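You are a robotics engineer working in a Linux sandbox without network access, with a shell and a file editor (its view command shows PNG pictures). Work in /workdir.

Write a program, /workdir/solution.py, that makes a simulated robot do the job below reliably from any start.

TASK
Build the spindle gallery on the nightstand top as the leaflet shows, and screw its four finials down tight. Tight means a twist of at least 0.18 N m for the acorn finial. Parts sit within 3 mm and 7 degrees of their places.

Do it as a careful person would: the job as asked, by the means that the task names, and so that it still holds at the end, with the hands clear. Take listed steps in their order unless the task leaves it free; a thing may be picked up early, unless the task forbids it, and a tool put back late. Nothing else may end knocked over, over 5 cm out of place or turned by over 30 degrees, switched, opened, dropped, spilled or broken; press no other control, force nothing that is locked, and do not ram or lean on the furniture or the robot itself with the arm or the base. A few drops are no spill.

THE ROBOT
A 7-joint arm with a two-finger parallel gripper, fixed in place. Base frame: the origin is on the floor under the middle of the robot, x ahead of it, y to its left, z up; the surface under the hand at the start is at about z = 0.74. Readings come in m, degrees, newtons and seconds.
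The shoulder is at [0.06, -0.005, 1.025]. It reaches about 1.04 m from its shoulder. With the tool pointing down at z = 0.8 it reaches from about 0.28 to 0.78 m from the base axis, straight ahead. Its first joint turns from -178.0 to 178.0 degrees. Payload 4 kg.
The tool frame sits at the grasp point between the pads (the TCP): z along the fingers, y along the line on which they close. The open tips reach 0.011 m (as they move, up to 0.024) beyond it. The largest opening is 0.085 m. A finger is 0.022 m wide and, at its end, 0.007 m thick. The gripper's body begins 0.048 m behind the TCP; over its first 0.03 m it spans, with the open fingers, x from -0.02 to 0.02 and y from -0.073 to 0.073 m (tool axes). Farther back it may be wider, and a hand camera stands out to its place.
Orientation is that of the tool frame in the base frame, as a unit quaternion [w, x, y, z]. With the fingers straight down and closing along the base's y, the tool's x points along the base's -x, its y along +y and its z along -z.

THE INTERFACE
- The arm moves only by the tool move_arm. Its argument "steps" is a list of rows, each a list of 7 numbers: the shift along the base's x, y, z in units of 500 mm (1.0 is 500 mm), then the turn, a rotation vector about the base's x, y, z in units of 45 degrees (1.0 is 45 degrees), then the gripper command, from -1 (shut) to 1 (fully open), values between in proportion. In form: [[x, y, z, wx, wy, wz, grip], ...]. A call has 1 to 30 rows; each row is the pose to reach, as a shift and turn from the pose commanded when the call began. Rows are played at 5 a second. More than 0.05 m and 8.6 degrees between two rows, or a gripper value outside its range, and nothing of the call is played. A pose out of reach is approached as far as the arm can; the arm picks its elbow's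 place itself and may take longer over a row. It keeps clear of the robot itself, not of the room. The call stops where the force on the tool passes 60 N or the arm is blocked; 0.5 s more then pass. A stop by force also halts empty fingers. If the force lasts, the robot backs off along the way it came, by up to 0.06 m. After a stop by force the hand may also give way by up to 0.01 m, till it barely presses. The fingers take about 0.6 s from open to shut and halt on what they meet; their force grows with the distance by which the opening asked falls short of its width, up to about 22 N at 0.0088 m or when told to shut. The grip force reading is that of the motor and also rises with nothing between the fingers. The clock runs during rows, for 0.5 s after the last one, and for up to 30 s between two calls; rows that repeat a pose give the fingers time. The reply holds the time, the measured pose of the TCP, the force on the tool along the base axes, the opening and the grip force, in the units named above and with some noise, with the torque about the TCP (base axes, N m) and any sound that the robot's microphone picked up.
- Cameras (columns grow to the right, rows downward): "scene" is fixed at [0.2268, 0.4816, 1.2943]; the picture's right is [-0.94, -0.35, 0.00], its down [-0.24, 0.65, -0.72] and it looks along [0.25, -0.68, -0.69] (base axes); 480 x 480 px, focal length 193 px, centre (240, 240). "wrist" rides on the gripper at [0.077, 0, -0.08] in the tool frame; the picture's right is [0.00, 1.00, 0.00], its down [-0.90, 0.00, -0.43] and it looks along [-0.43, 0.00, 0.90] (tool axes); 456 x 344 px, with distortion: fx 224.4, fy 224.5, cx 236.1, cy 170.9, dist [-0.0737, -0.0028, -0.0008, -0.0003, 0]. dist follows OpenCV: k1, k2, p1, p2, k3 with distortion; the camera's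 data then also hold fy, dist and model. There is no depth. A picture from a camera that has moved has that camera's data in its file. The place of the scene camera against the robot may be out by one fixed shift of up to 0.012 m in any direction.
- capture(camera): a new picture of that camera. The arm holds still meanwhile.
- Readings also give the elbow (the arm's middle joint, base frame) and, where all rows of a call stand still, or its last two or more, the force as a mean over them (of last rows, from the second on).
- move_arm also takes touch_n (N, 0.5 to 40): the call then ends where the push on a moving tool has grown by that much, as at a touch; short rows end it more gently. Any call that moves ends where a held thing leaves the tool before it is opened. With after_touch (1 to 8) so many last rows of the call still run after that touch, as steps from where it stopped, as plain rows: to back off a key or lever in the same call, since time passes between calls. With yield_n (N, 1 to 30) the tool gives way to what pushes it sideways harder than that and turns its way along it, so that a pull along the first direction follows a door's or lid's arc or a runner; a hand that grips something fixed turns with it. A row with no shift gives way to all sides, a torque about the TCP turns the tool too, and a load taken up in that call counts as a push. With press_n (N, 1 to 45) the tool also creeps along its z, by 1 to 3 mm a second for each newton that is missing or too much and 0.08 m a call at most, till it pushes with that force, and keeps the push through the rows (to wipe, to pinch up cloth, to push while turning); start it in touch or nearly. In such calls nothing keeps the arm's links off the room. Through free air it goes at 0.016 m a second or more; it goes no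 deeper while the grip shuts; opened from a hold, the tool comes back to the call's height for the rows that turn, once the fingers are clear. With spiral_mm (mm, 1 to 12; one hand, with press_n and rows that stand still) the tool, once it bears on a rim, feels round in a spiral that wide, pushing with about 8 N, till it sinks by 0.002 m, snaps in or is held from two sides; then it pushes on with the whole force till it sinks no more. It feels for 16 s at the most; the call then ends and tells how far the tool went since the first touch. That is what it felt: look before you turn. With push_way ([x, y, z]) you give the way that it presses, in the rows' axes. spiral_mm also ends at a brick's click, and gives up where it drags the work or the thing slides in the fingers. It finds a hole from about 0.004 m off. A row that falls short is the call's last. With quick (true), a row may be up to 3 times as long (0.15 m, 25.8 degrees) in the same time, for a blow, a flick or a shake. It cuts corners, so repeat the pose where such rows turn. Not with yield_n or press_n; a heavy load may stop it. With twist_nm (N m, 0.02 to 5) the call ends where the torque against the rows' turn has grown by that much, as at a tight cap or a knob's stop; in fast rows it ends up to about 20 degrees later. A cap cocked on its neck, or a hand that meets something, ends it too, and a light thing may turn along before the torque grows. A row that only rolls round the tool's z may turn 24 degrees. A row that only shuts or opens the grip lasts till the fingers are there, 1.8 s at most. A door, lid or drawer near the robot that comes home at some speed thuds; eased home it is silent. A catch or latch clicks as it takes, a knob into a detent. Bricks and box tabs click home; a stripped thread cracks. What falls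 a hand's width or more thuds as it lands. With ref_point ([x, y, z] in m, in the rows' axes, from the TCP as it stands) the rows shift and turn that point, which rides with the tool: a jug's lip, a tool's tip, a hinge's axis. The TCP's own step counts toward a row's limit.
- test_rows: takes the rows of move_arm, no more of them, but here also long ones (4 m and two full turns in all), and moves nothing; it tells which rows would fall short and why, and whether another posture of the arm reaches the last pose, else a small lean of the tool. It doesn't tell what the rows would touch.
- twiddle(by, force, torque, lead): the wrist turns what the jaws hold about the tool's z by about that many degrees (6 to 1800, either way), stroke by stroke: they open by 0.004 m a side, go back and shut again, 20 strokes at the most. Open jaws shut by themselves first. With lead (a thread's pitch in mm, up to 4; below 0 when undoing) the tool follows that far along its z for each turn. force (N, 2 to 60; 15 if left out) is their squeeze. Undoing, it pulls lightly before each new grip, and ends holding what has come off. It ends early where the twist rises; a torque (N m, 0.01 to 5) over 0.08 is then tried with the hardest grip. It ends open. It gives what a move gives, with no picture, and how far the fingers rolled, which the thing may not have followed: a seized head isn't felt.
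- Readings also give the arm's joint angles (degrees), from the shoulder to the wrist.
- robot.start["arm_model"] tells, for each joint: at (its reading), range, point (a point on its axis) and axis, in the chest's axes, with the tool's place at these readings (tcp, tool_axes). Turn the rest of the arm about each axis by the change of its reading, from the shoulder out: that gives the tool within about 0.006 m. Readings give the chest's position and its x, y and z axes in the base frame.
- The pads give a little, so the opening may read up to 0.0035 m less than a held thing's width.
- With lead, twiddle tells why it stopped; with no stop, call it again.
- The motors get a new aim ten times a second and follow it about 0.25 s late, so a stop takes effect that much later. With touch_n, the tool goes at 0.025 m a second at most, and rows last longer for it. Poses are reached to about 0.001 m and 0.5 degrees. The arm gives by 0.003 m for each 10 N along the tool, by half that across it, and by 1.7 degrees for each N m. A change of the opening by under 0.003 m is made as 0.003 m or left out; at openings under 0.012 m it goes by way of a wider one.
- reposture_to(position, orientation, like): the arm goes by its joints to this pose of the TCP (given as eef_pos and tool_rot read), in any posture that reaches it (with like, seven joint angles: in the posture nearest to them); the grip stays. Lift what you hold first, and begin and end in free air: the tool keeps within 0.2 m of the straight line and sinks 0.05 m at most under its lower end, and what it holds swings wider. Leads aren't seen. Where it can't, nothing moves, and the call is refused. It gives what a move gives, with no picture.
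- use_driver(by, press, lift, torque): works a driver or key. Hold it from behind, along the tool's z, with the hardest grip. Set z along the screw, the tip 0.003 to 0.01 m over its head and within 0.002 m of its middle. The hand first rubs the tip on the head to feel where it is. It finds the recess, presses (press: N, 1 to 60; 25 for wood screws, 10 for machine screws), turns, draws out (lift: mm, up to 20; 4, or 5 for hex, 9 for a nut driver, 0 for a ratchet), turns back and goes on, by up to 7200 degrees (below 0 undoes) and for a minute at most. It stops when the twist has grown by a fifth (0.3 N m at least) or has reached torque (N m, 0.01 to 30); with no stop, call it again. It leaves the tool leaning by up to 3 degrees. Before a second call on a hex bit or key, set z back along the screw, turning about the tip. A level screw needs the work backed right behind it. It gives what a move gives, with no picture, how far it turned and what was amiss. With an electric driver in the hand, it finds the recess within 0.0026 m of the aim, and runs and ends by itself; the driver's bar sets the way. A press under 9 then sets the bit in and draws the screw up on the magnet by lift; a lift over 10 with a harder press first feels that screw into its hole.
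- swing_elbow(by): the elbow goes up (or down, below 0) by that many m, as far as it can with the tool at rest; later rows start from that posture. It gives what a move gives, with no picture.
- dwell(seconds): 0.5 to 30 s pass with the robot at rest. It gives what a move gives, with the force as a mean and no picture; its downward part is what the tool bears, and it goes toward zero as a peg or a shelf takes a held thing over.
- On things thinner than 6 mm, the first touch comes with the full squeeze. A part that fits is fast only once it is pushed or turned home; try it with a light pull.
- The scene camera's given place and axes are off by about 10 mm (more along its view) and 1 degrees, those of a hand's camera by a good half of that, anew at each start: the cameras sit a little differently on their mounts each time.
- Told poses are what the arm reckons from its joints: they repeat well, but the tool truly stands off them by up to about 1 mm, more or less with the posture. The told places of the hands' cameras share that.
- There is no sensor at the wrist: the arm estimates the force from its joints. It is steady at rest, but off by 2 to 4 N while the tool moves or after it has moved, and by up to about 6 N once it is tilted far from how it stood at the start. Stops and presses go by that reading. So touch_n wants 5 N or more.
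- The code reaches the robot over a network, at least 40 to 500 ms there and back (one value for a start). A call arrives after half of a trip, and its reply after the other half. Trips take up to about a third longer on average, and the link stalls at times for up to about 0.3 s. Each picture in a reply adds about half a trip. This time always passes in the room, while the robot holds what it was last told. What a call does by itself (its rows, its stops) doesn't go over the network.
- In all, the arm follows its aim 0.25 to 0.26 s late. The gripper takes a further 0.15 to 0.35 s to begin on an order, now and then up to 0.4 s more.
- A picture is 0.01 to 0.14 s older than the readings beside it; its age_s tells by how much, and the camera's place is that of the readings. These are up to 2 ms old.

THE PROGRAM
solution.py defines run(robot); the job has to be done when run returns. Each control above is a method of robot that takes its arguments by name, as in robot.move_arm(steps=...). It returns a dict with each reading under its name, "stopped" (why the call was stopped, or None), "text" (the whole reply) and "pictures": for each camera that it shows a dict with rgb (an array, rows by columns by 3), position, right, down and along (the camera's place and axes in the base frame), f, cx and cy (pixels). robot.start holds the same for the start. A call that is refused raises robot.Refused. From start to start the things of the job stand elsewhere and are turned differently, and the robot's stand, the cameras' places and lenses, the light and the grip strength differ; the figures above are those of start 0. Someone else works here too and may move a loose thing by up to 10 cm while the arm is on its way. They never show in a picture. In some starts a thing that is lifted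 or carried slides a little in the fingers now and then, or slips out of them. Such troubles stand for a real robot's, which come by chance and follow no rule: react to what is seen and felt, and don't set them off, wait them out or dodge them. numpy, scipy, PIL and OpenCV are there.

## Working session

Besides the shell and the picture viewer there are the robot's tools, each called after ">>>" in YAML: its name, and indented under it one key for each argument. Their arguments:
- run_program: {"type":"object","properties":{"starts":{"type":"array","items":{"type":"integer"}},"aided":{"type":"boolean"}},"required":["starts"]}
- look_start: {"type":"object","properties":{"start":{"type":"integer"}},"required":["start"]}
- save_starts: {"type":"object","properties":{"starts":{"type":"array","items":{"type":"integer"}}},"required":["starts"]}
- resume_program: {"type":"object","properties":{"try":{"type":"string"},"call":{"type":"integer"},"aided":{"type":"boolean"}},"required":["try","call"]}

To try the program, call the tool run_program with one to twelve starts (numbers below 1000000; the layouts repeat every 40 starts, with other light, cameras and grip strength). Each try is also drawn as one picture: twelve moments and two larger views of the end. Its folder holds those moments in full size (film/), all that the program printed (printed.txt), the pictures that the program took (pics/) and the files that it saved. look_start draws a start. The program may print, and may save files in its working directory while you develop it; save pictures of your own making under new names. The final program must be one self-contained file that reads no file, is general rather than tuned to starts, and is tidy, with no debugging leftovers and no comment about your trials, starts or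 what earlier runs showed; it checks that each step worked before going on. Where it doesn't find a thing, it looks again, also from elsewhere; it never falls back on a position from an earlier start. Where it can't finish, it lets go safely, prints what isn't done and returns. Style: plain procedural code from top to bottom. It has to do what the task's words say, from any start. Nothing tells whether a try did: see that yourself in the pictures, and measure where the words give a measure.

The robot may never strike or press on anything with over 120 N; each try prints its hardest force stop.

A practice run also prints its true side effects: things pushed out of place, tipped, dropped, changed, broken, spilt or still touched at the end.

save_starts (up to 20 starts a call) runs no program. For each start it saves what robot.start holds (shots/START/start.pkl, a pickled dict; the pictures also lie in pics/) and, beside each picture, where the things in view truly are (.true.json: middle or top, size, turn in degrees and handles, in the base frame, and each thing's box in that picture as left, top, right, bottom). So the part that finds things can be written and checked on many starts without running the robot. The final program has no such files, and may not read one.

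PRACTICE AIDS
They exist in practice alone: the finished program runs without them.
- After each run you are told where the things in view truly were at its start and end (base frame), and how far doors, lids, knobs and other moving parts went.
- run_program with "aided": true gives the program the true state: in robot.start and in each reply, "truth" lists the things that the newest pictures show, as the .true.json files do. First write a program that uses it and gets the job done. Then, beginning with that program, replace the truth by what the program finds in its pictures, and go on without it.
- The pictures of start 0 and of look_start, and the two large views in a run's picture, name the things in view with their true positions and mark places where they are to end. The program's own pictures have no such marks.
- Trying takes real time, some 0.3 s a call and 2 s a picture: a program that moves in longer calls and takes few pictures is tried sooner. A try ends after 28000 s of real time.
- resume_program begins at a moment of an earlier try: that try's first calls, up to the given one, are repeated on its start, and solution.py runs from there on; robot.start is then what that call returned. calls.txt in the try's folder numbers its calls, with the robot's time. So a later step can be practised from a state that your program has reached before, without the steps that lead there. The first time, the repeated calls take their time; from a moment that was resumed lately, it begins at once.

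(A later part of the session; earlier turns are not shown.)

```bash
cd /workdir && ls src dev && wc -l src/* && cat src/10_head* src/20_motion*
```

```text
dev:
ba.py
base.py
build.py
cal.pkl
col.py
collect.py
drop.py
e40.py
e41.py
e42.py
e43.py
geo.py
lay.py
logm.py
m_scene_0.png
m_scene_10.png
m_wrist_0.png
m_wrist_10.png
mk.py
mont.py
motion0.py
o.png
o2.png
off.py
or0.png
or1.png
ortho.py
pc.py
quick.py
r1.py
r2.py
r3.py
r4.py
r5.py
r6.py
s.sh
slip.py
src_v1
src_v2
src_v2b
src_v3
src_v4
stats.py
sub.py
t1.py
t10.py
t11.py
t12.py
t13.py
t14.py
t15.py
t16.py
t17.py
t18.py
t19.py
t2.py
t20.py
t21.py
t22.py
t23.py
t24.py
t25.py
t26.py
t27.py
t3.py
t4.py
t40.py
t41.py
t42.py
t5.py
t6.py
t7.py
t8.py
t9.py
truth.py
v.py
wrap.py
x1.py
x2.py
z.py

src:
10_head.py
20_motion.py
30_vision.py
35_map.py
36_stray.py
38_plan.py
40_steps.py
  207 src/10_head.py
  177 src/20_motion.py
  289 src/30_vision.py
  109 src/35_map.py
  133 src/36_stray.py
  133 src/38_plan.py
  612 src/40_steps.py
 1660 total
"""Builds the spindle gallery on the nightstand top and screws its four finials tight.

Lengths are in metres and angles in degrees, in the robot's base frame.
"""
import math
from contextlib import suppress
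from functools import partial
from itertools import chain, islice, product
from types import SimpleNamespace

import cv2
import numpy as np
from scipy.optimize import least_squares
from scipy.spatial.transform import Rotation

FULL_OPEN = 0.085
CAMERA_PLACE = np.array([0.077, 0.0, -0.08])
CAMERA_TILT = 25.5
CAMERA_AXES = Rotation.from_euler("ZX", [90.0, -CAMERA_TILT], degrees=True).as_matrix()
WRIST_BOXES = [((0.035, -0.018, -0.125), (0.1, 0.018, -0.072)), ((0.035, -0.05, -0.18), (0.088, 0.05, -0.13)),
               ((-0.06, -0.02, -0.125), (-0.035, 0.02, -0.07)), ((-0.048, -0.048, -0.36), (0.048, 0.048, -0.12))]
UP = np.array([0.0, 0.0, 1.0])

# Boxes as length, width and height; turned parts as (height, radius) along their outline.
BOXES = {"top": (0.310, 0.184, 0.018), "rack": (0.136, 0.136, 0.018), "leaflet": (0.42, 0.193, 0.265),
         "long rail": (0.292, 0.022, 0.016), "short rail": (0.166, 0.022, 0.016)}
PROFILES = {"post": [(0.0, 0.0108), (0.050, 0.0108)],
            "spindle": [(0.0, 0.003), (0.0065, 0.0065), (0.0565, 0.0065), (0.063, 0.003)],
            "finial": [(0.0, 0.0102), (0.008, 0.0122), (0.012, 0.013), (0.016, 0.0128), (0.020, 0.0117),
                       (0.024, 0.0095), (0.027, 0.007), (0.0295, 0.0038), (0.031, 0.0005)]}
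MIDDLES = {"post": 0.025, "spindle": 0.0315, "long rail": 0.008, "short rail": 0.008, "finial": 0.012}
COUNTS = {"post": 4, "spindle": 9, "long rail": 1, "short rail": 2, "finial": 4}

# Places on the nightstand top, in its own frame, and heights over the bench.
RODS = [(-0.135, 0.072), (0.135, 0.072), (-0.135, -0.072), (0.135, -0.072)]
HOLES = [(x, 0.072) for x in (-0.09, -0.045, 0.0, 0.045, 0.09)] + [(x, y) for x in (-0.135, 0.135) for y in (0.024, -0.024)]
RACK_HOLES = [(x, y) for x in (-0.045, 0.0, 0.045) for y in (-0.045, 0.0, 0.045)]
TOP_FACE, POST_TOP, RAIL_TOP, ROD_TIP = 0.018, 0.068, 0.084, 0.094
TENON = 0.0065

# The leaflet's steps in their order: part, place, yaw and height. A short rail's x points to its notched end.
STEPS = [SimpleNamespace(kind=kind, xy=xy, yaw=yaw, height=height) for kind, places, yaw, height in (
    ("post", RODS, 0.0, TOP_FACE),
    ("spindle", HOLES, 0.0, TOP_FACE - TENON),
    ("long rail", [(0.0, 0.072)], 0.0, POST_TOP),
    ("short rail", [(-0.135, 0.0), (0.135, 0.0)], 90.0, POST_TOP),
    ("finial", RODS, 0.0, RAIL_TOP)) for xy in places]

# For each part: its width, how high it is gripped, and how far above its seat it meets the rod's tip or the hole's rim.
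WIDTHS = {"post": 0.0216, "spindle": 0.013, "long rail": 0.022, "short rail": 0.022, "finial": 0.026}
GRIP_HEIGHTS = {"post": 0.035, "spindle": 0.0435, "long rail": 0.0165, "short rail": 0.0165, "finial": 0.017}
ENTRIES = {"post": ROD_TIP - TOP_FACE, "spindle": TENON, "long rail": ROD_TIP - POST_TOP, "short rail": ROD_TIP - POST_TOP,
           "finial": ROD_TIP - RAIL_TOP}

STEEPEST = {"post": 45, "spindle": 45, "long rail": 15, "short rail": 15, "finial": 0}

S = SimpleNamespace()


class Trouble(Exception):
    """A step did not work out."""


# ---------------------------------------------------------------- geometry

def wrap(angle):
    return (angle + 180.0) % 360.0 - 180.0


def heading(v):
    return math.degrees(math.atan2(v[1], v[0]))


def unit(angle):
    return np.array([math.cos(math.radians(angle)), math.sin(math.radians(angle)), 0.0])


def spun(angle):
    return np.c_[unit(angle), unit(angle + 90.0), UP]


def flat(v):
    return np.linalg.norm(np.asarray(v)[..., :2], axis=-1)


def thing(kind, xy, yaw=0.0, height=0.0):
    """A thing whose underside's middle stands at xy, so high over the bench."""
    return SimpleNamespace(kind=kind, pos=np.array([xy[0], xy[1], S.bench + height]), rot=spun(yaw), hole=None, stray=False)


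def lying(kind, xy, yaw=0.0, height=0.0):
    """A turned part on its side, with its middle over xy and its upper end toward yaw."""
    part = thing(kind, xy[:2] - MIDDLES[kind] * unit(yaw)[:2], yaw, height + WIDTHS[kind] / 2)
    part.rot, part.stray = np.c_[-UP, unit(yaw + 90.0), unit(yaw)], True
    return part


def tipped(kind, xy, yaw=0.0, height=0.0, angle=90.0):
    """A rail that is turned about its length by an angle, with its middle over xy."""
    part = thing(kind, xy, yaw, height)
    part.rot, part.stray = Rotation.from_euler("ZX", [yaw, angle], degrees=True).as_matrix(), True
    part.pos += (part.pos[2] - cloud(part)[:, 2].min()) * UP - MIDDLES[kind] * part.rot[:, 2] * [1, 1, 0]
    return part


def upright(part):
    return part.rot[2, 2] > 0.9


def lies(part):
    return part.kind in PROFILES and not upright(part)


def middle(part):
    return part.pos + MIDDLES.get(part.kind, 0.0) * part.rot[:, 2]


def yaw_of(part):
    return heading(part.rot[:, 2 if lies(part) else 0])


def move(part, shift, turn):
    """Shifts a thing along the bench, and turns it about the plumb line through its middle."""
    part.pos = middle(part) + spun(turn) @ (part.pos - middle(part)) + [shift[0], shift[1], 0.0]
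    part.rot = spun(turn) @ part.rot


def at(part, xy, z=0.0):
    """Base-frame places of points given in a thing's own frame."""
    xy = np.asarray(xy, float)
    return part.pos + xy @ part.rot[:, :2].T + z * part.rot[:, 2]


def goal_of(step):
    return thing(step.kind, at(S.top, step.xy), yaw_of(S.top) + step.yaw, step.height)


def carried(part, pos, rot):
    """A thing given in a frame, as it stands when that frame has this place and these axes."""
    return SimpleNamespace(kind=part.kind, pos=pos + rot @ part.pos, rot=rot @ part.rot, hole=None, stray=False)


def relative(part, pos, rot):
    """The inverse of carried."""
    return carried(part, -rot.T @ pos, rot.T)


def cloud(part):
    """Points that span a thing's convex hull."""
    if part.kind in BOXES:
        length, width, height = BOXES[part.kind]
        local = np.array([(x * length, y * width, z) for x in (-0.5, 0.5) for y in (-0.5, 0.5) for z in (0, height)])
    else:
        local = np.array([r * unit(a) + z * UP for z, r in PROFILES[part.kind] for a in range(0, 360, 10)])
    return part.pos + local @ part.rot.T


def girth(held):
    """The width of a held thing between the fingers."""
    return np.ptp(cloud(held)[:, 1])


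def skin(part):
    """Points all over what a hand from above can meet of a thing. The leaflet stands like a roof."""
    if part.kind not in BOXES:
        return cloud(part)
    length, width, height = BOXES[part.kind]
    x, y = np.meshgrid(*[np.linspace(-size / 2, size / 2, int(size / 0.005) + 2) for size in (length, width)])
    z = height * (1 - 2 * np.abs(y) / width) if part.kind == "leaflet" else np.full_like(x, height)
    local = np.c_[x.ravel(), y.ravel(), z.ravel()]
    if part.kind == "top":
        local = np.vstack([local, [(*rod, z) for rod in RODS for z in np.linspace(TOP_FACE, ROD_TIP, 12)]])
    return part.pos + local @ part.rot.T


def gap(points, boxes):
    """The least distance from the points to any of the boxes; below zero inside one."""
    beyond = np.maximum(boxes[:, None, 0] - points, points - boxes[:, None, 1])
    return (np.linalg.norm(np.maximum(beyond, 0), axis=2) + np.minimum(beyond.max(axis=2), 0)).min(initial=1.0)


def room(p, rot, width, points, held=None):
    """How far the hand at a pose, with what it holds, stays from these points."""
    boxes = [*hand_boxes(width), *WRIST_BOXES] + ([(cloud(held).min(axis=0), cloud(held).max(axis=0))] if held else [])
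    return gap((points[flat(points - p) < 0.24] - p) @ rot, np.array(boxes))


def lowest(p, rot):
    """How low the wrist and its camera hang at a pose."""
    return p[2] + (np.array(WRIST_BOXES) * rot[2]).min(axis=1).sum(axis=1).min()


def hand_boxes(width):
    """The gripper at an opening, as (lower corner, upper corner) boxes in the tool frame."""
    tip, half = finger_reach(width), width / 2
    finger = [((-0.011, half, tip - 0.02), (0.011, half + 0.008, tip)),
              ((-0.012, half, tip - 0.04), (0.012, half + 0.016, tip - 0.02)),
              ((-0.014, half, tip - 0.05), (0.014, half + 0.034, tip - 0.04)),
              ((-0.02, min(half, 0.013), -0.075), (0.02, half + 0.034, tip - 0.048))]
    mirrored = [((a[0], -b[1], a[2]), (b[0], -a[1], b[2])) for a, b in finger]
    body = [((-x, -y, -0.14), (x, y, z)) for x, y, z in ((0.02, 0.03, -0.048), (0.02, 0.07, -0.06), (0.038, 0.04, -0.078))]
    return np.array(finger + mirrored + body)


def finger_reach(width):
    """How far the fingertips stand out beyond the grasp point."""
    return math.sqrt(0.0572 ** 2 - (width / 2 - 0.0015) ** 2) - 0.0322 + 0.0035 * width / FULL_OPEN


# ---------------------------------------------------------------- the arm

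def orientation(yaw, pitch=0.0, roll=0.0):
    """Fingers down with the camera on the side of yaw; pitch swings the fingertips to that side."""
    return Rotation.from_euler("ZYX", [yaw, -pitch, 180.0 + roll], degrees=True).as_matrix()


def note(reply):
    w, x, y, z = reply["tool_rot"]
    S.reply, S.rot, S.pos = reply, Rotation.from_quat([x, y, z, w]).as_matrix(), np.array(reply["eef_pos"]) + S.bias


def wake(robot):
    S.robot, S.bias, S.mount, S.bench = robot, np.zeros(3), np.zeros(6), 0.74
    S.top = S.rack = S.leaflet = S.held = S.taken = None
    S.loose, S.built, S.tight, S.offsets, S.misses, S.dropped = [], [], [], [], [], []
    S.clutter, S.margin, S.shaken = np.zeros((601, 601), np.uint8), 0.0005, False
    note(robot.start)
    S.aim, S.aim_rot, S.width = S.pos, S.rot, FULL_OPEN
    model = robot.start["arm_model"]
    joints = np.array(model["point"])
    S.shoulder = np.array(robot.start["chest position"]) + [joints[0, 0], joints[0, 1], joints[1, 2]]
    S.upper, S.fore = np.linalg.norm(joints[3] - joints[1]), np.linalg.norm(joints[5] - joints[3])
    S.hand = np.linalg.norm(np.array(model["tcp"]) - joints[5])
    S.reach = S.upper + S.fore - 0.008


def azimuth(p):
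    return heading(np.asarray(p)[:2] - S.shoulder[:2])


def radius(p):
    return flat(np.asarray(p)[..., :2] - S.shoulder[:2])


def reachable(p, rot):
    wrist = p - S.hand * rot[:, 2] - S.shoulder
    span = np.linalg.norm(wrist)
    if not 0.262 < span < S.reach or rot[2, 2] > -0.3 or abs(polar(p, rot)[3]) > 160:
        return False
    out = unit(heading(wrist))
    rise = math.asin(wrist[2] / span) + math.acos((S.upper ** 2 + span ** 2 - S.fore ** 2) / (2 * S.upper * span))
    forearm = (wrist - S.upper * (out * math.cos(rise) + UP * math.sin(rise))) / S.fore
    return np.cross(forearm, rot[:, 2]) @ np.cross(UP, out) > 0.17 and forearm @ rot[:, 2] > -0.28


def rod_reach():
    """How far out a rod may stand for the upright hand to bring a finial over it."""
    return math.sqrt(S.reach ** 2 - (S.bench + ROD_TIP + 0.045 + S.hand - S.shoulder[2]) ** 2)


def play(poses, **options):
    """Runs through the poses. Returns whether the last one was reached."""
    grip = float(np.clip(2 * S.width / FULL_OPEN - 1, -1, 1))
    while poses:
        count = 1
        while count < min(30, len(poses)) and np.trace(poses[count][1] @ S.aim_rot.T) > -0.3:
            count += 1
        batch, poses = poses[:count], poses[count:]
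        rows = [[*((p - S.aim) / 0.5), *(Rotation.from_matrix(rot @ S.aim_rot.T).as_rotvec(degrees=True) / 45), grip]
                for p, rot in batch]
        note(S.robot.move_arm(steps=np.array(rows).tolist(), **options))
        S.aim, S.aim_rot = batch[-1]
        lost = S.held and ("left the tool" in (S.reply["stopped"] or "") or S.reply["opening"] < girth(S.held) / 2)
        if lost or S.reply["stopped"] or np.linalg.norm(S.pos - S.aim) > 0.004:
            S.aim, S.aim_rot = S.pos, S.rot
            if lost:
                log("LOST", S.held.kind, S.pos * 1000, S.reply["opening"], S.reply["clock"])
                kind, S.held = S.held.kind, None
                S.dropped, S.shaken = S.dropped + [kind], S.shaken or kind != "post"
                raise Trouble(f"a {kind} slipped out of the fingers")
            return False
        S.aim = S.aim + 0.3 * (S.pos - S.aim)
        S.aim_rot = between(S.aim_rot, S.rot, 0.3)
    return True


def between(first, last, share):
    return Rotation.from_rotvec(share * Rotation.from_matrix(last @ first.T).as_rotvec()).as_matrix() @ first


def glide(p, rot=None, step=0.015, **options):
    """Moves in a straight line. Returns whether it got there."""
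    rot = S.aim_rot if rot is None else rot
    turn = math.degrees(Rotation.from_matrix(rot @ S.aim_rot.T).magnitude())
    count = max(math.ceil(np.linalg.norm(p - S.aim) / step), math.ceil(turn / 5), 1)
    return play([(S.aim + (p - S.aim) * (i + 1) / count, between(S.aim_rot, rot, (i + 1) / count)) for i in range(count)], **options)


def settle(p, rot):
    """Goes to a pose close by as exactly as the arm can."""
    glide(p, rot)
    for _ in range(3):
        if flat(S.pos - p) < 0.00045:
            break
        glide(S.aim + (p - S.pos) * [1, 1, 0], rot)


def set_opening(width):
    S.width = width
    play([(S.aim, S.aim_rot)] * 2)


def polar(p, rot, spin=0.0):
    """A pose as radius, azimuth and height, with yaw from the radial line, pitch and roll."""
    yaw, pitch, roll = Rotation.from_matrix(rot).as_euler("ZYX", degrees=True)
    return np.array([radius(p), azimuth(p), p[2], spin + wrap(yaw - azimuth(p) - spin), -pitch, wrap(roll - 180.0)])


def pose_of(key):
    """The inverse of polar; a pose beyond the arm's reach is drawn in."""
    p, rot = S.shoulder * [1, 1, 0] + key[0] * unit(key[1]) + key[2] * UP, orientation(key[1] + key[3], key[4], key[5])
    wrist = p - S.hand * rot[:, 2] - S.shoulder
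    excess = flat(wrist) - math.sqrt((S.reach - 0.0002) ** 2 - wrist[2] ** 2)
    return p - max(excess, 0.0) * unit(heading(wrist)), rot


def route(p, rot, height, limit):
    """Poses up to a height, round the shoulder within a radius, and down to the goal."""
    first, last = polar(S.aim, S.aim_rot, np.clip(S.reply["joint angles"][6], -90, 90)), polar(p, rot)
    keys = np.array([first, first, first, last, last, last])
    keys[1:5, 2] = np.maximum(keys[1:5, 2], height)
    keys[2:4, 0] = np.minimum(keys[2:4, 0], limit)
    for key in keys[1:5]:
        while np.abs(key[4:]).max() > 3 and not reachable(*pose_of(key)):
            key[4:] *= 0.9
    poses = []
    for a, b in zip(keys, keys[1:]):
        d = b - a
        shift = math.hypot(d[0], d[2], max(a[0], b[0]) * math.radians(d[1]))
        count = math.ceil(max(shift / 0.035, math.hypot(d[1] + d[3], d[4], d[5]) / 7.0))
        poses += [pose_of(a + d * (i + 1) / count) for i in range(count)]
    return poses or [(p, rot)]


def unwind():
    """Rises high over the bench, and there sets the arm's joints straight."""
    log("unwind", S.reply["joint angles"], polar(S.pos, S.rot))
    side, level = azimuth(S.pos), S.bench + 0.38
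    for turn in (0, -20, 20, 0, -40, 40, 0, -20, 20):
        play(route(*pose_of([0.48, side, level, np.clip(S.reply["joint angles"][6], -120, 120), 0, 0]), level, 0.48))
        if S.pos[2] > level - 0.08:
            p, rot = pose_of([0.5, side + turn, level, 0, 0, 0])
            x, y, z, w = Rotation.from_matrix(rot).as_quat()
            with suppress(S.robot.Refused):
                note(S.robot.reposture_to(position=p.tolist(), orientation=[w, x, y, z], like=[side + turn, 25, 0, 55, 0, 100, 0]))
                S.aim, S.aim_rot = S.pos, S.rot
                log("unwound", S.reply["joint angles"], polar(S.pos, S.rot))
                return


def travel(p, rot, height=None):
    """Goes to a pose by a route that clears the work and the leaflet."""
    points = skin(S.leaflet)[::3] if S.leaflet else np.zeros((0, 3))
    height = height or S.bench + 0.185
    for attempt in range(3):
        if attempt or abs(S.reply["joint angles"][0] - azimuth(S.pos)) > 95 or S.reply["joint angles"][5] < 0:
            unwind()
        ends = min(room(*pose, S.reply["opening"], points, S.held) for pose in ((p, rot), (S.aim, S.aim_rot)))
        for level, limit in [(height, limit) for limit in (1.0, 0.6, 0.52, 0.44, 0.36)] + [(S.bench + 0.36, 0.5)]:
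            poses = route(p, rot, level, limit)
            if all(room(*pose, S.reply["opening"], points, S.held) > min(ends - 0.002, 0.02) for pose in poses):
                break
        if play(poses + poses[-1:] * 2) or not S.reply["stopped"] and np.linalg.norm(S.pos - p) < 0.012 and glide(p, rot):
            return
        log("travel stopped", S.reply["stopped"], (S.pos - p) * 1000, S.reply["joint angles"], [l for l in S.reply["text"].split("\n") if "reach" in l])
        if S.reply["stopped"]:
            break
    raise Trouble("the arm was stopped on its way")


def view_pose(target, distance, yaw, pitch, above=0.0):
    """The pose from which a target shows so many degrees above the middle of the picture."""
    rot, sight = orientation(yaw, pitch), math.radians(CAMERA_TILT - above)
    return target - rot @ (distance * np.array([-math.sin(sight), 0.0, math.cos(sight)]) + CAMERA_PLACE), rot
```

```bash
cd /workdir && cat src/30_vision* src/35_map*
```

```text
# ---------------------------------------------------------------- pictures

def look():
    """Takes a wrist picture, and ties the tool's readings to the camera's."""
    pic = picture(S.robot.capture(camera="wrist")["pictures"]["wrist"], S.reply["opening"])
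    S.offsets.append(pic.tool_pos - S.reply["eef_pos"])
    bias = np.median(S.offsets[-7:], axis=0)
    S.bias, S.aim, S.pos, S.rot = bias, S.aim + bias - S.bias, pic.tool_pos, pic.tool_rot
    return pic


def picture(raw, opening):
    u, _, vt = np.linalg.svd(np.c_[raw["right"], raw["down"], raw["along"]])
    pic = SimpleNamespace(raw=raw, rgb=raw["rgb"].astype(np.float32), axes=u @ vt, opening=opening, blind=None)
    pic.tool_rot = pic.axes @ CAMERA_AXES.T
    pic.tool_pos = raw["position"] - pic.tool_rot @ CAMERA_PLACE
    logs = np.log(cv2.GaussianBlur(pic.rgb, (0, 0), 0.8) + 6.0)
    pic.light, pic.tint = logs[..., 1], logs[..., ::2] - logs[..., 1:2]
    return pic


def camera(pic):
    """The camera's true place and axes, with the error of its mount taken out."""
    return pic.raw["position"] + pic.axes @ S.mount[:3], pic.axes @ Rotation.from_rotvec(S.mount[3:]).as_matrix()


def project(pic, points):
    place, axes = camera(pic)
    d = (np.asarray(points) - place) @ axes
    depth = np.maximum(d[..., 2], 1e-3)
    x, y = np.clip(d[..., 0] / depth, -1.5, 1.5), np.clip(d[..., 1] / depth, -1.5, 1.5)
    k1, k2, p1, p2, k3 = pic.raw["dist"]
    r = np.minimum(x * x + y * y, 2.6)
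    gain = 1 + r * (k1 + r * (k2 + r * k3))
    x, y = x * gain + 2 * p1 * x * y + p2 * (r + 2 * x * x), y * gain + p1 * (r + 2 * y * y) + 2 * p2 * x * y
    return np.stack([pic.raw["cx"] + pic.raw["f"] * x, pic.raw["cy"] + pic.raw["fy"] * y], axis=-1)


def unproject(pic, pixels, z):
    """Where the rays through these pixels meet the level z."""
    lens = np.array([[pic.raw["f"], 0, pic.raw["cx"]], [0, pic.raw["fy"], pic.raw["cy"]], [0, 0, 1.0]])
    xy = cv2.undistortPoints(np.array(pixels, float).reshape(-1, 1, 2), lens, np.array(pic.raw["dist"], float))[:, 0]
    place, axes = camera(pic)
    rays = np.c_[xy, np.ones(len(xy))] @ axes.T
    return place + rays * ((z - place[2]) / np.minimum(rays[:, 2:], -1e-3))


def sample(image, pixels, outside=0.0):
    pixels = pixels.astype(np.float32)
    return cv2.remap(image, pixels[..., 0], pixels[..., 1], cv2.INTER_LINEAR,
                     borderMode=cv2.BORDER_CONSTANT, borderValue=(outside,) * 3)


def outline(pic, points, spacing=3.0):
    """Points along the silhouette of a convex body, and their level outward normals."""
    place, _ = camera(pic)
    shadow = (points[:, :2] - place[:2]) / np.maximum(place[2] - points[:, 2:], 0.005)
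    order = cv2.convexHull(shadow.astype(np.float32), returnPoints=False).ravel()
    corners, ahead = points[order], points[np.roll(order, -1)]
    sides = shadow[np.roll(order, -1)] - shadow[order]
    lengths = np.linalg.norm(sides, axis=1) + 1e-9
    ends = np.cumsum(lengths)
    marks = np.linspace(0, ends[-1], int(np.clip(ends[-1] * pic.raw["f"] / spacing, 16, 400)), endpoint=False)
    side = np.searchsorted(ends, marks, side="right")
    share = (1 - (ends[side] - marks) / lengths[side])[:, None]
    normals = np.c_[sides[:, 1], -sides[:, 0], np.zeros(len(sides))] / lengths[:, None]
    return corners[side] * (1 - share) + ahead[side] * share, normals[side]


def covered(pic, bodies):
    """The pixels that these convex bodies fill."""
    mask = np.zeros(pic.rgb.shape[:2], np.uint8)
    for points in bodies:
        cv2.fillPoly(mask, [np.round(project(pic, outline(pic, points)[0])).astype(np.int32)], 1)
    return mask.astype(np.float32)


def blind(pic):
    """The pixels that the gripper hides."""
    if pic.blind is None:
        mask = np.zeros(pic.rgb.shape[:2], np.uint8)
        for low, high in hand_boxes(pic.opening):
            corners = np.array([(x, y, z) for x in (low[0], high[0]) for y in (low[1], high[1]) for z in (max(low[2], -0.09), high[2])])
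            pixels = project(pic, pic.tool_pos + corners @ pic.tool_rot.T)
            cv2.fillConvexPoly(mask, cv2.convexHull(np.round(pixels).astype(np.int32)), 1)
        pic.blind = cv2.dilate(mask, np.ones((7, 7), np.uint8)).astype(np.float32)
    return pic.blind


def known(but=None):
    """All things whose places are known."""
    return [part for part in [S.top, S.rack, S.leaflet, *S.loose, *map(goal_of, S.built)] if part and part is not but]


def hidden(pic, but=None):
    """The pixels filled by the gripper, by what it holds and by all things but one."""
    things = [part for part in known(but) if part.kind != "leaflet"]
    things += [carried(S.held, pic.tool_pos, pic.tool_rot)] if S.held and but is not S.held else []
    return np.maximum(blind(pic), covered(pic, [cloud(part) for part in things]))


def tints(pic, pixels):
    """How much redder and how much bluer than the bench the picture is at these pixels."""
    tint = sample(pic.tint, pixels) - S.bench_tint
    return tint[..., 0], tint[..., 1]


def crossings(pic, points, normals, span):
    """Pixels across an outline at each of its points, half a pixel apart; and a pixel's size there."""
    pixel = 0.0005 / np.linalg.norm(project(pic, points + 0.0005 * normals) - project(pic, points), axis=1).clip(1e-3)
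    steps = np.arange(-2 * span - 7, 2 * span + 8)
    return project(pic, points[:, None] + normals[:, None] * (pixel[:, None] * steps / 2)[..., None]), pixel


def window(values, first, last):
    """For each place along the crossings, the mean of the samples from first to last beside it."""
    return np.mean([values[:, 7 + i:values.shape[1] - 7 + i] for i in range(first, last + 1)], axis=0)


def wood_edges(pic, pixels, clear):
    """The sample at which wood gives way to the bench on each crossing, and whether it does."""
    red, blue = tints(pic, pixels)
    inner, outer = window(red, -6, -1), window(red, 1, 6)
    plain = (window(red, 4, 7) < 0.4 * inner + 0.01) & (window(red, 4, 7) < 0.1) & (window(blue, 4, 7) < 0.1)
    score = np.where(plain & clear & (inner - outer > 0.08), inner - outer, 0.0) * (1 - 0.3 * np.abs(np.linspace(-1, 1, inner.shape[1])))
    best = score.argmax(axis=1)
    colours = sample(pic.rgb, pixels)[np.arange(len(best))[:, None], best[:, None] + np.arange(15)]
    wood, bench = colours[:, :3].mean(axis=1), colours[:, -3:].mean(axis=1)
    contrast = wood - bench
    share = ((colours[:, 2:-2] - bench[:, None]) * contrast[:, None]).sum(axis=2) / ((contrast ** 2).sum(axis=1)[:, None] + 1.0)
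    return best + share.clip(-0.1, 1.1).sum(axis=1) - 5.5, score.max(axis=1) > 0


def face_edges(pic, pixels, clear):
    """The sample at which a bright wooden face first falls off on each crossing, and whether it does."""
    light = sample(pic.rgb, pixels)[..., 0]
    inner = window(light, -7, -4)
    fall = (window(light, -3, -1) - window(light, 1, 3)) / (inner + 6.0)
    peak = (fall >= np.roll(fall, 1, axis=1)) & (fall >= np.roll(fall, -1, axis=1)) & (fall > 0.09)
    valid = peak & clear & (window(tints(pic, pixels)[0], -7, -4) > 0.12) & (inner > 0.75 * np.median(inner[:, 0]))
    valid[:, [0, -1]] = False
    best = valid.argmax(axis=1).clip(1, None)
    before, middle, after = fall[np.arange(len(best))[:, None], best[:, None] + np.arange(-1, 2)].T
    return best + ((after - before) / (2 * (2 * middle - before - after) + 1e-6)).clip(-1, 1), valid.any(axis=1)


def fit(part, pics, span=8):
    """Shifts and turns a thing until its outline lies on the edges in the pictures: for a board, that of its face.

    Returns the share of the visible outline that matches, and how uncertain the place is.
    """
    board = part.kind in ("top", "rack")
    masks = [hidden(pic, part) for pic in pics]
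    for reach in (span, max(span // 2, 2), 2, 2):
        rows, values, weights, visible = [], [], [], 0
        for pic, mask in zip(pics, masks):
            points, normals = outline(pic, cloud(part)[1::2] if board else cloud(part))
            pixels, pixel = crossings(pic, points, normals, reach)
            clear = window(sample(mask, pixels, 1.0), -7, 7) == 0
            place, found = wood_edges(pic, pixels, clear)
            if board:
                side_shows = ((camera(pic)[0] - points) * normals).sum(axis=1) > 0.004
                rim, seen = face_edges(pic, pixels, clear)
                place, found = np.where(side_shows, rim, place), np.where(side_shows, 0.4 * seen, found)
            arm = np.cross(points - part.pos, normals)[:, 2] * (part.kind in BOXES)
            rows.append(np.c_[normals[:, :2], arm])
            values.append((place / 2 - reach) * pixel)
            weights.append(found / pixel)
            visible += clear[:, 2 * reach].sum()
        rows, values, weights = np.vstack(rows), np.concatenate(values), np.concatenate(weights)
        if np.count_nonzero(weights) < 8:
            return 0.0, 1.0
        change = np.zeros(3)
        for slack in np.geomspace(reach, max(reach / 4, 0.5), 6):
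            miss = (values - rows @ change) * weights
            trust = weights ** 2 / (1 + (miss / slack) ** 2) ** 2
            normal = rows.T @ (rows * trust[:, None]) + np.diag([1e4, 1e4, 1e2])
            change = np.linalg.solve(normal, rows.T @ (values * trust))
        move(part, change, math.degrees(change[2]))
    quality = np.count_nonzero((weights > 0) & (np.abs(miss) < 1.2)) / max(visible, 1)
    return min(quality, 1.0), math.sqrt(np.trace(np.linalg.inv(normal)[:2, :2]))


def dot(pic, point, radius, search=0.004, axes=np.eye(3)):
    """The middle of the dark hole near this point, in the plane through it, or None."""
    cell = radius / 8
    half = int((search + 2 * radius) / cell)
    x, y = np.meshgrid(np.arange(-half, half + 1) * cell, np.arange(-half, half + 1) * cell)
    places = point + x[..., None] * axes[:, 0] + y[..., None] * axes[:, 1]
    pixels = project(pic, places)
    light = np.log(sample(pic.rgb, pixels, 1.0)[..., 0] + 6.0)
    inside = np.hypot(*np.mgrid[-16:17, -16:17])
    disc, ring = (inside <= 7).astype(np.float32), ((inside >= 10) & (inside <= 12.5)).astype(np.float32)
    response = cv2.filter2D(light, -1, ring / ring.sum() - disc / disc.sum())
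    response[np.hypot(x, y) > search] = 0
    row, col = np.unravel_index(response.argmax(), response.shape)
    if response[row, col] < 0.2:
        return None
    centre = places[row, col]
    spokes = np.array([unit(a) for a in range(0, 360, 15)]) @ axes.T
    steps = np.linspace(0.3, 1.6, 27) * radius
    for _ in range(3):
        pixels = project(pic, centre + spokes[:, None] * steps[:, None])
        if not (pixels > 1).all() or not (pixels < np.array(pic.rgb.shape[1::-1]) - 2).all():
            return None
        red = sample(pic.rgb, pixels)[..., 0]
        face, dark = red[:, -4:].mean(axis=1, keepdims=True), red[:, :8].mean(axis=1, keepdims=True)
        good = (face > 1.25 * dark + 2)[:, 0] & (face > 0.7 * np.median(face))[:, 0]
        if good.sum() < 17:
            return None
        rim = steps[0] + ((face - red) / np.maximum(face - dark, 1)).clip(0, 1).sum(axis=1) * (steps[1] - steps[0])
        design = np.c_[spokes @ axes[:, :2], np.ones(len(spokes))]
        trust = good * 1.0
        for _ in range(3):
            shift = np.linalg.lstsq(design * trust[:, None], rim * trust, rcond=None)[0]
            trust = good / (1 + ((rim - design @ shift) / (0.08 * radius)) ** 2)
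        centre = centre + axes[:, :2] @ shift[:2]
    return centre if abs(shift[2] / radius - 1) < 0.3 and trust.mean() > 0.5 else None


def dark_spots(pic, z):
    """All small dark spots on a bright ground, as places at the level z."""
    red = cv2.GaussianBlur(pic.rgb[..., 0], (0, 0), 0.7)
    ground = cv2.morphologyEx(red, cv2.MORPH_CLOSE, cv2.getStructuringElement(cv2.MORPH_ELLIPSE, (17, 17)))
    count, _, stats, centres = cv2.connectedComponentsWithStats(((red < 0.82 * ground) & (ground > 60)).astype(np.uint8))
    keep = [i for i in range(1, count) if 3 <= stats[i, 4] <= 220 and max(stats[i, 2:4]) < 2 * min(stats[i, 2:4]) + 2]
    return unproject(pic, centres[keep], z) if keep else np.zeros((0, 3))


def spot_top(pic):
    """The nightstand top, from the pattern of its empty holes, or None."""
    spots = dark_spots(pic, S.bench + TOP_FACE)
    gaps = flat(spots[:, None] - spots)
    best, most = None, 7.0
    for i, j in zip(*np.nonzero(np.abs(gaps - 0.18) < 0.016)):
        scale = gaps[i, j] / 0.18
        top = thing("top", (spots[i] + spots[j]) / 2, heading(spots[j] - spots[i]))
        top.pos = at(top, (0.0, -0.072 * scale))
        misses = flat(at(top, np.array(HOLES) * scale)[:, None] - spots).min(axis=1)
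        score = (1 - (misses / 0.012).clip(0, 1) ** 2).sum()
        if score > most:
            best, most = top, score
    return best


def sight_holes(pic, top):
    """Pairs of hole number and pixel for the top's holes in a picture, given its rough place."""
    expected = at(top, HOLES, TOP_FACE)
    spots = dark_spots(pic, expected[0, 2])
    shifts = (spots[:, None] - expected).reshape(-1, 3)
    shifts = shifts[flat(shifts) < 0.03]
    if not len(shifts):
        return []
    votes = (flat(shifts[:, None] - shifts) < 0.007).sum(axis=1)
    shift = np.median(shifts[flat(shifts - shifts[votes.argmax()]) < 0.007], axis=0)
    found = [(i, dot(pic, place + shift, 0.004, 0.008)) for i, place in enumerate(expected)]
    return [(i, project(pic, place)) for i, place in found if place is not None] if votes.max() >= 4 else []


def adjust_mount(sightings, top):
    """Solves for the camera mount's error, the top's place and the bench's height. Returns the error in pixels.

    The arm's own error shifts a picture as a whole, more so in a leaning posture, so such a shift counts for little.
    """
    def misses(x):
        S.mount, top.pos, top.rot = x[:6], x[6:9], spun(math.degrees(x[9]))
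        holes = at(top, HOLES, TOP_FACE)
        errors = [x[:3] * 30, x[3:6] * 20, [(x[8] - 0.74) * 1000]]
        for pic, seen in sightings:
            miss = project(pic, holes[[i for i, _ in seen]]) - [pixel for _, pixel in seen]
            errors.append((miss - (0.7 if pic.tool_rot[2, 2] < -0.99 else 0.9) * miss.mean(axis=0)).ravel())
        return np.concatenate(errors)

    start = np.r_[S.mount, top.pos, math.radians(yaw_of(top))]
    errors = misses(least_squares(misses, start, loss="soft_l1", f_scale=0.4, x_scale=0.01).x)
    S.bench = top.pos[2]
    return np.median(np.abs(errors))


def learn_bench_tint(pics, top):
    ring = [(x, y) for x in np.linspace(-0.18, 0.18, 25) for y in np.linspace(-0.12, 0.12, 17) if abs(x) > 0.17 or abs(y) > 0.11]
    found = []
    for pic in pics:
        pixels = project(pic, at(top, ring))[None]
        found.append(sample(pic.tint, pixels)[sample(blind(pic), pixels, 1.0) == 0])
    found = np.concatenate(found)
    S.bench_tint = np.median(found[found[:, 0] < np.percentile(found[:, 0], 70)], axis=0)


# ---------------------------------------------------------------- the map of the bench

CELL = 0.0025


def grid():
    """Cells of the bench round the top: rows follow y and columns follow x."""
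    steps = np.arange(-300, 301) * CELL
    x, y = np.meshgrid(S.map_middle[0] + steps, S.map_middle[1] + steps)
    return np.dstack([x, y, np.full_like(x, S.bench)])


def cells_of(points):
    return (np.asarray(points)[..., :2] - S.map_middle[:2]) / CELL + 300


def footprint(part, margin=0.0):
    mask = np.zeros((601, 601), np.uint8)
    cv2.fillConvexPoly(mask, cv2.convexHull(np.round(cells_of(cloud(part)) * 16).astype(np.int32)), 1, shift=4)
    return (cv2.distanceTransform(1 - mask, cv2.DIST_L2, 3) - cv2.distanceTransform(mask, cv2.DIST_L2, 3)) * CELL < margin


def carve(pics, height):
    """For each cell at a height: whether all views show wood there, whether they show the bench, or paper."""
    places = grid() + height * UP
    views, wood, bench, paper = np.zeros((4, 601, 601))
    for pic in pics:
        pixels = project(pic, places)
        seen = sample(blind(pic), pixels, 1.0) == 0
        red, blue = tints(pic, pixels)
        views += seen
        wood += seen & (red - 0.7 * np.maximum(blue, 0) > 0.13)
        bench += seen & (np.abs(red) < 0.08) & (blue < 0.06)
        paper += seen & (blue > 0.11) & (red > 0.04)
    enough = views >= 2
    return enough & (wood > 0.85 * views), enough & (bench > 0.7 * views), enough & (paper > 0.85 * views)


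def matches(values, bands, allowed, yaws, apart=0.02):
    """The scores, places and yaws at which a pattern fits a map, best first. A band is a weight, a half length and y limits."""
    half = int(max(band[1] for band in bands) / CELL * 1.5) + 2
    y, x = np.mgrid[-half:half + 1, -half:half + 1] * CELL
    best, best_yaw = np.full((601, 601), -1.0, np.float32), np.zeros((601, 601))
    for yaw in yaws:
        along, across = x * unit(yaw)[0] + y * unit(yaw)[1], y * unit(yaw)[0] - x * unit(yaw)[1]
        kernel, taken = np.zeros(x.shape, np.float32), np.zeros(x.shape, bool)
        for weight, length, low, high in bands:
            band = (np.abs(along) <= length) & (across >= low) & (across <= high) & ~taken
            kernel, taken = kernel + np.float32(weight / band.sum()) * band, taken | band
        score = cv2.filter2D(values.astype(np.float32), -1, kernel)
        better = allowed & (score > best)
        best[better], best_yaw[better] = score[better], yaw
    while True:
        row, col = np.unravel_index(best.argmax(), best.shape)
        yield best[row, col], S.map_middle[:2] + (np.array([col, row]) - 300) * CELL, best_yaw[row, col]
        cv2.circle(best, (int(col), int(row)), int(apart / CELL), -1.0, -1)


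def oblong(length, width, margin=0.01):
    """The pattern of a filled oblong with nothing round it."""
    return [(1.0, length / 2, -width / 2, width / 2), (-0.6, length / 2 + margin, -width / 2 - margin, width / 2 + margin)]


def find_box(kind, wood, allowed, yaws):
    score, xy, yaw = next(matches(wood, oblong(*BOXES[kind][:2]), allowed, yaws))
    return thing(kind, xy, yaw) if score > 0.55 else None


def find_leaflet(paper, bench):
    length, depth, _ = BOXES["leaflet"]
    bands = [(0.5, length / 2, 0.0, 0.025), (-0.5, length / 2 + 0.02, -0.015, 0.015)]
    allowed = (flat(grid() - S.top.pos) < 0.55) & S.surface
    score, xy, yaw = next(matches(paper * 1.0 - bench, bands, allowed, azimuth(S.top.pos) - 90 + np.arange(-70, 71, 2)))
    log("leaflet", score)
    return thing("leaflet", xy + depth / 2 * unit(yaw + 90)[:2], yaw) if score > 0.5 else None


def bench_surface(bench):
    """The cells of the bench: the hull of the plain patches that reach up to the top."""
    plain = cv2.morphologyEx(bench.astype(np.uint8), cv2.MORPH_OPEN, np.ones((5, 5), np.uint8))
    _, labels = cv2.connectedComponents(plain | footprint(S.top, 0.02))
    joined = np.argwhere((labels == labels[tuple(cells_of(S.top.pos).astype(int)[::-1])]) & (plain > 0))
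    return cv2.fillConvexPoly(np.zeros_like(plain), cv2.convexHull(joined[:, ::-1].astype(np.int32)), 1) > 0


def racked(hole):
    part = thing("spindle", at(S.rack, hole), yaw_of(S.rack), TOP_FACE - TENON)
    part.hole = hole
    return part


def map_bench(pics):
    """Finds the top, the rack, the leaflet and the bench's extent in the pictures of a survey."""
    wood, (_, bench, paper) = carve(pics, 0.008)[0], carve(pics, 0.0)
    if fit(S.top, pics, 4)[0] < 0.6:
        S.top = find_box("top", wood, flat(grid() - S.top.pos) < 0.16, yaw_of(S.top) + np.arange(-60, 61, 2)) or S.top
        if fit(S.top, pics, 4)[0] < 0.5:
            raise Trouble("the nightstand top is not to be seen")
    S.surface = bench_surface(bench)
    S.leaflet = find_leaflet(paper, bench) or S.leaflet
    if S.rack is None:
        for part in known():
            wood &= S.surface & ~footprint(part, 0.004)
        S.rack = find_box("rack", wood, S.surface, range(0, 90, 3))
        if S.rack:
            fit(S.rack, pics, 4)
            S.loose += [racked(hole) for hole in RACK_HOLES]
```

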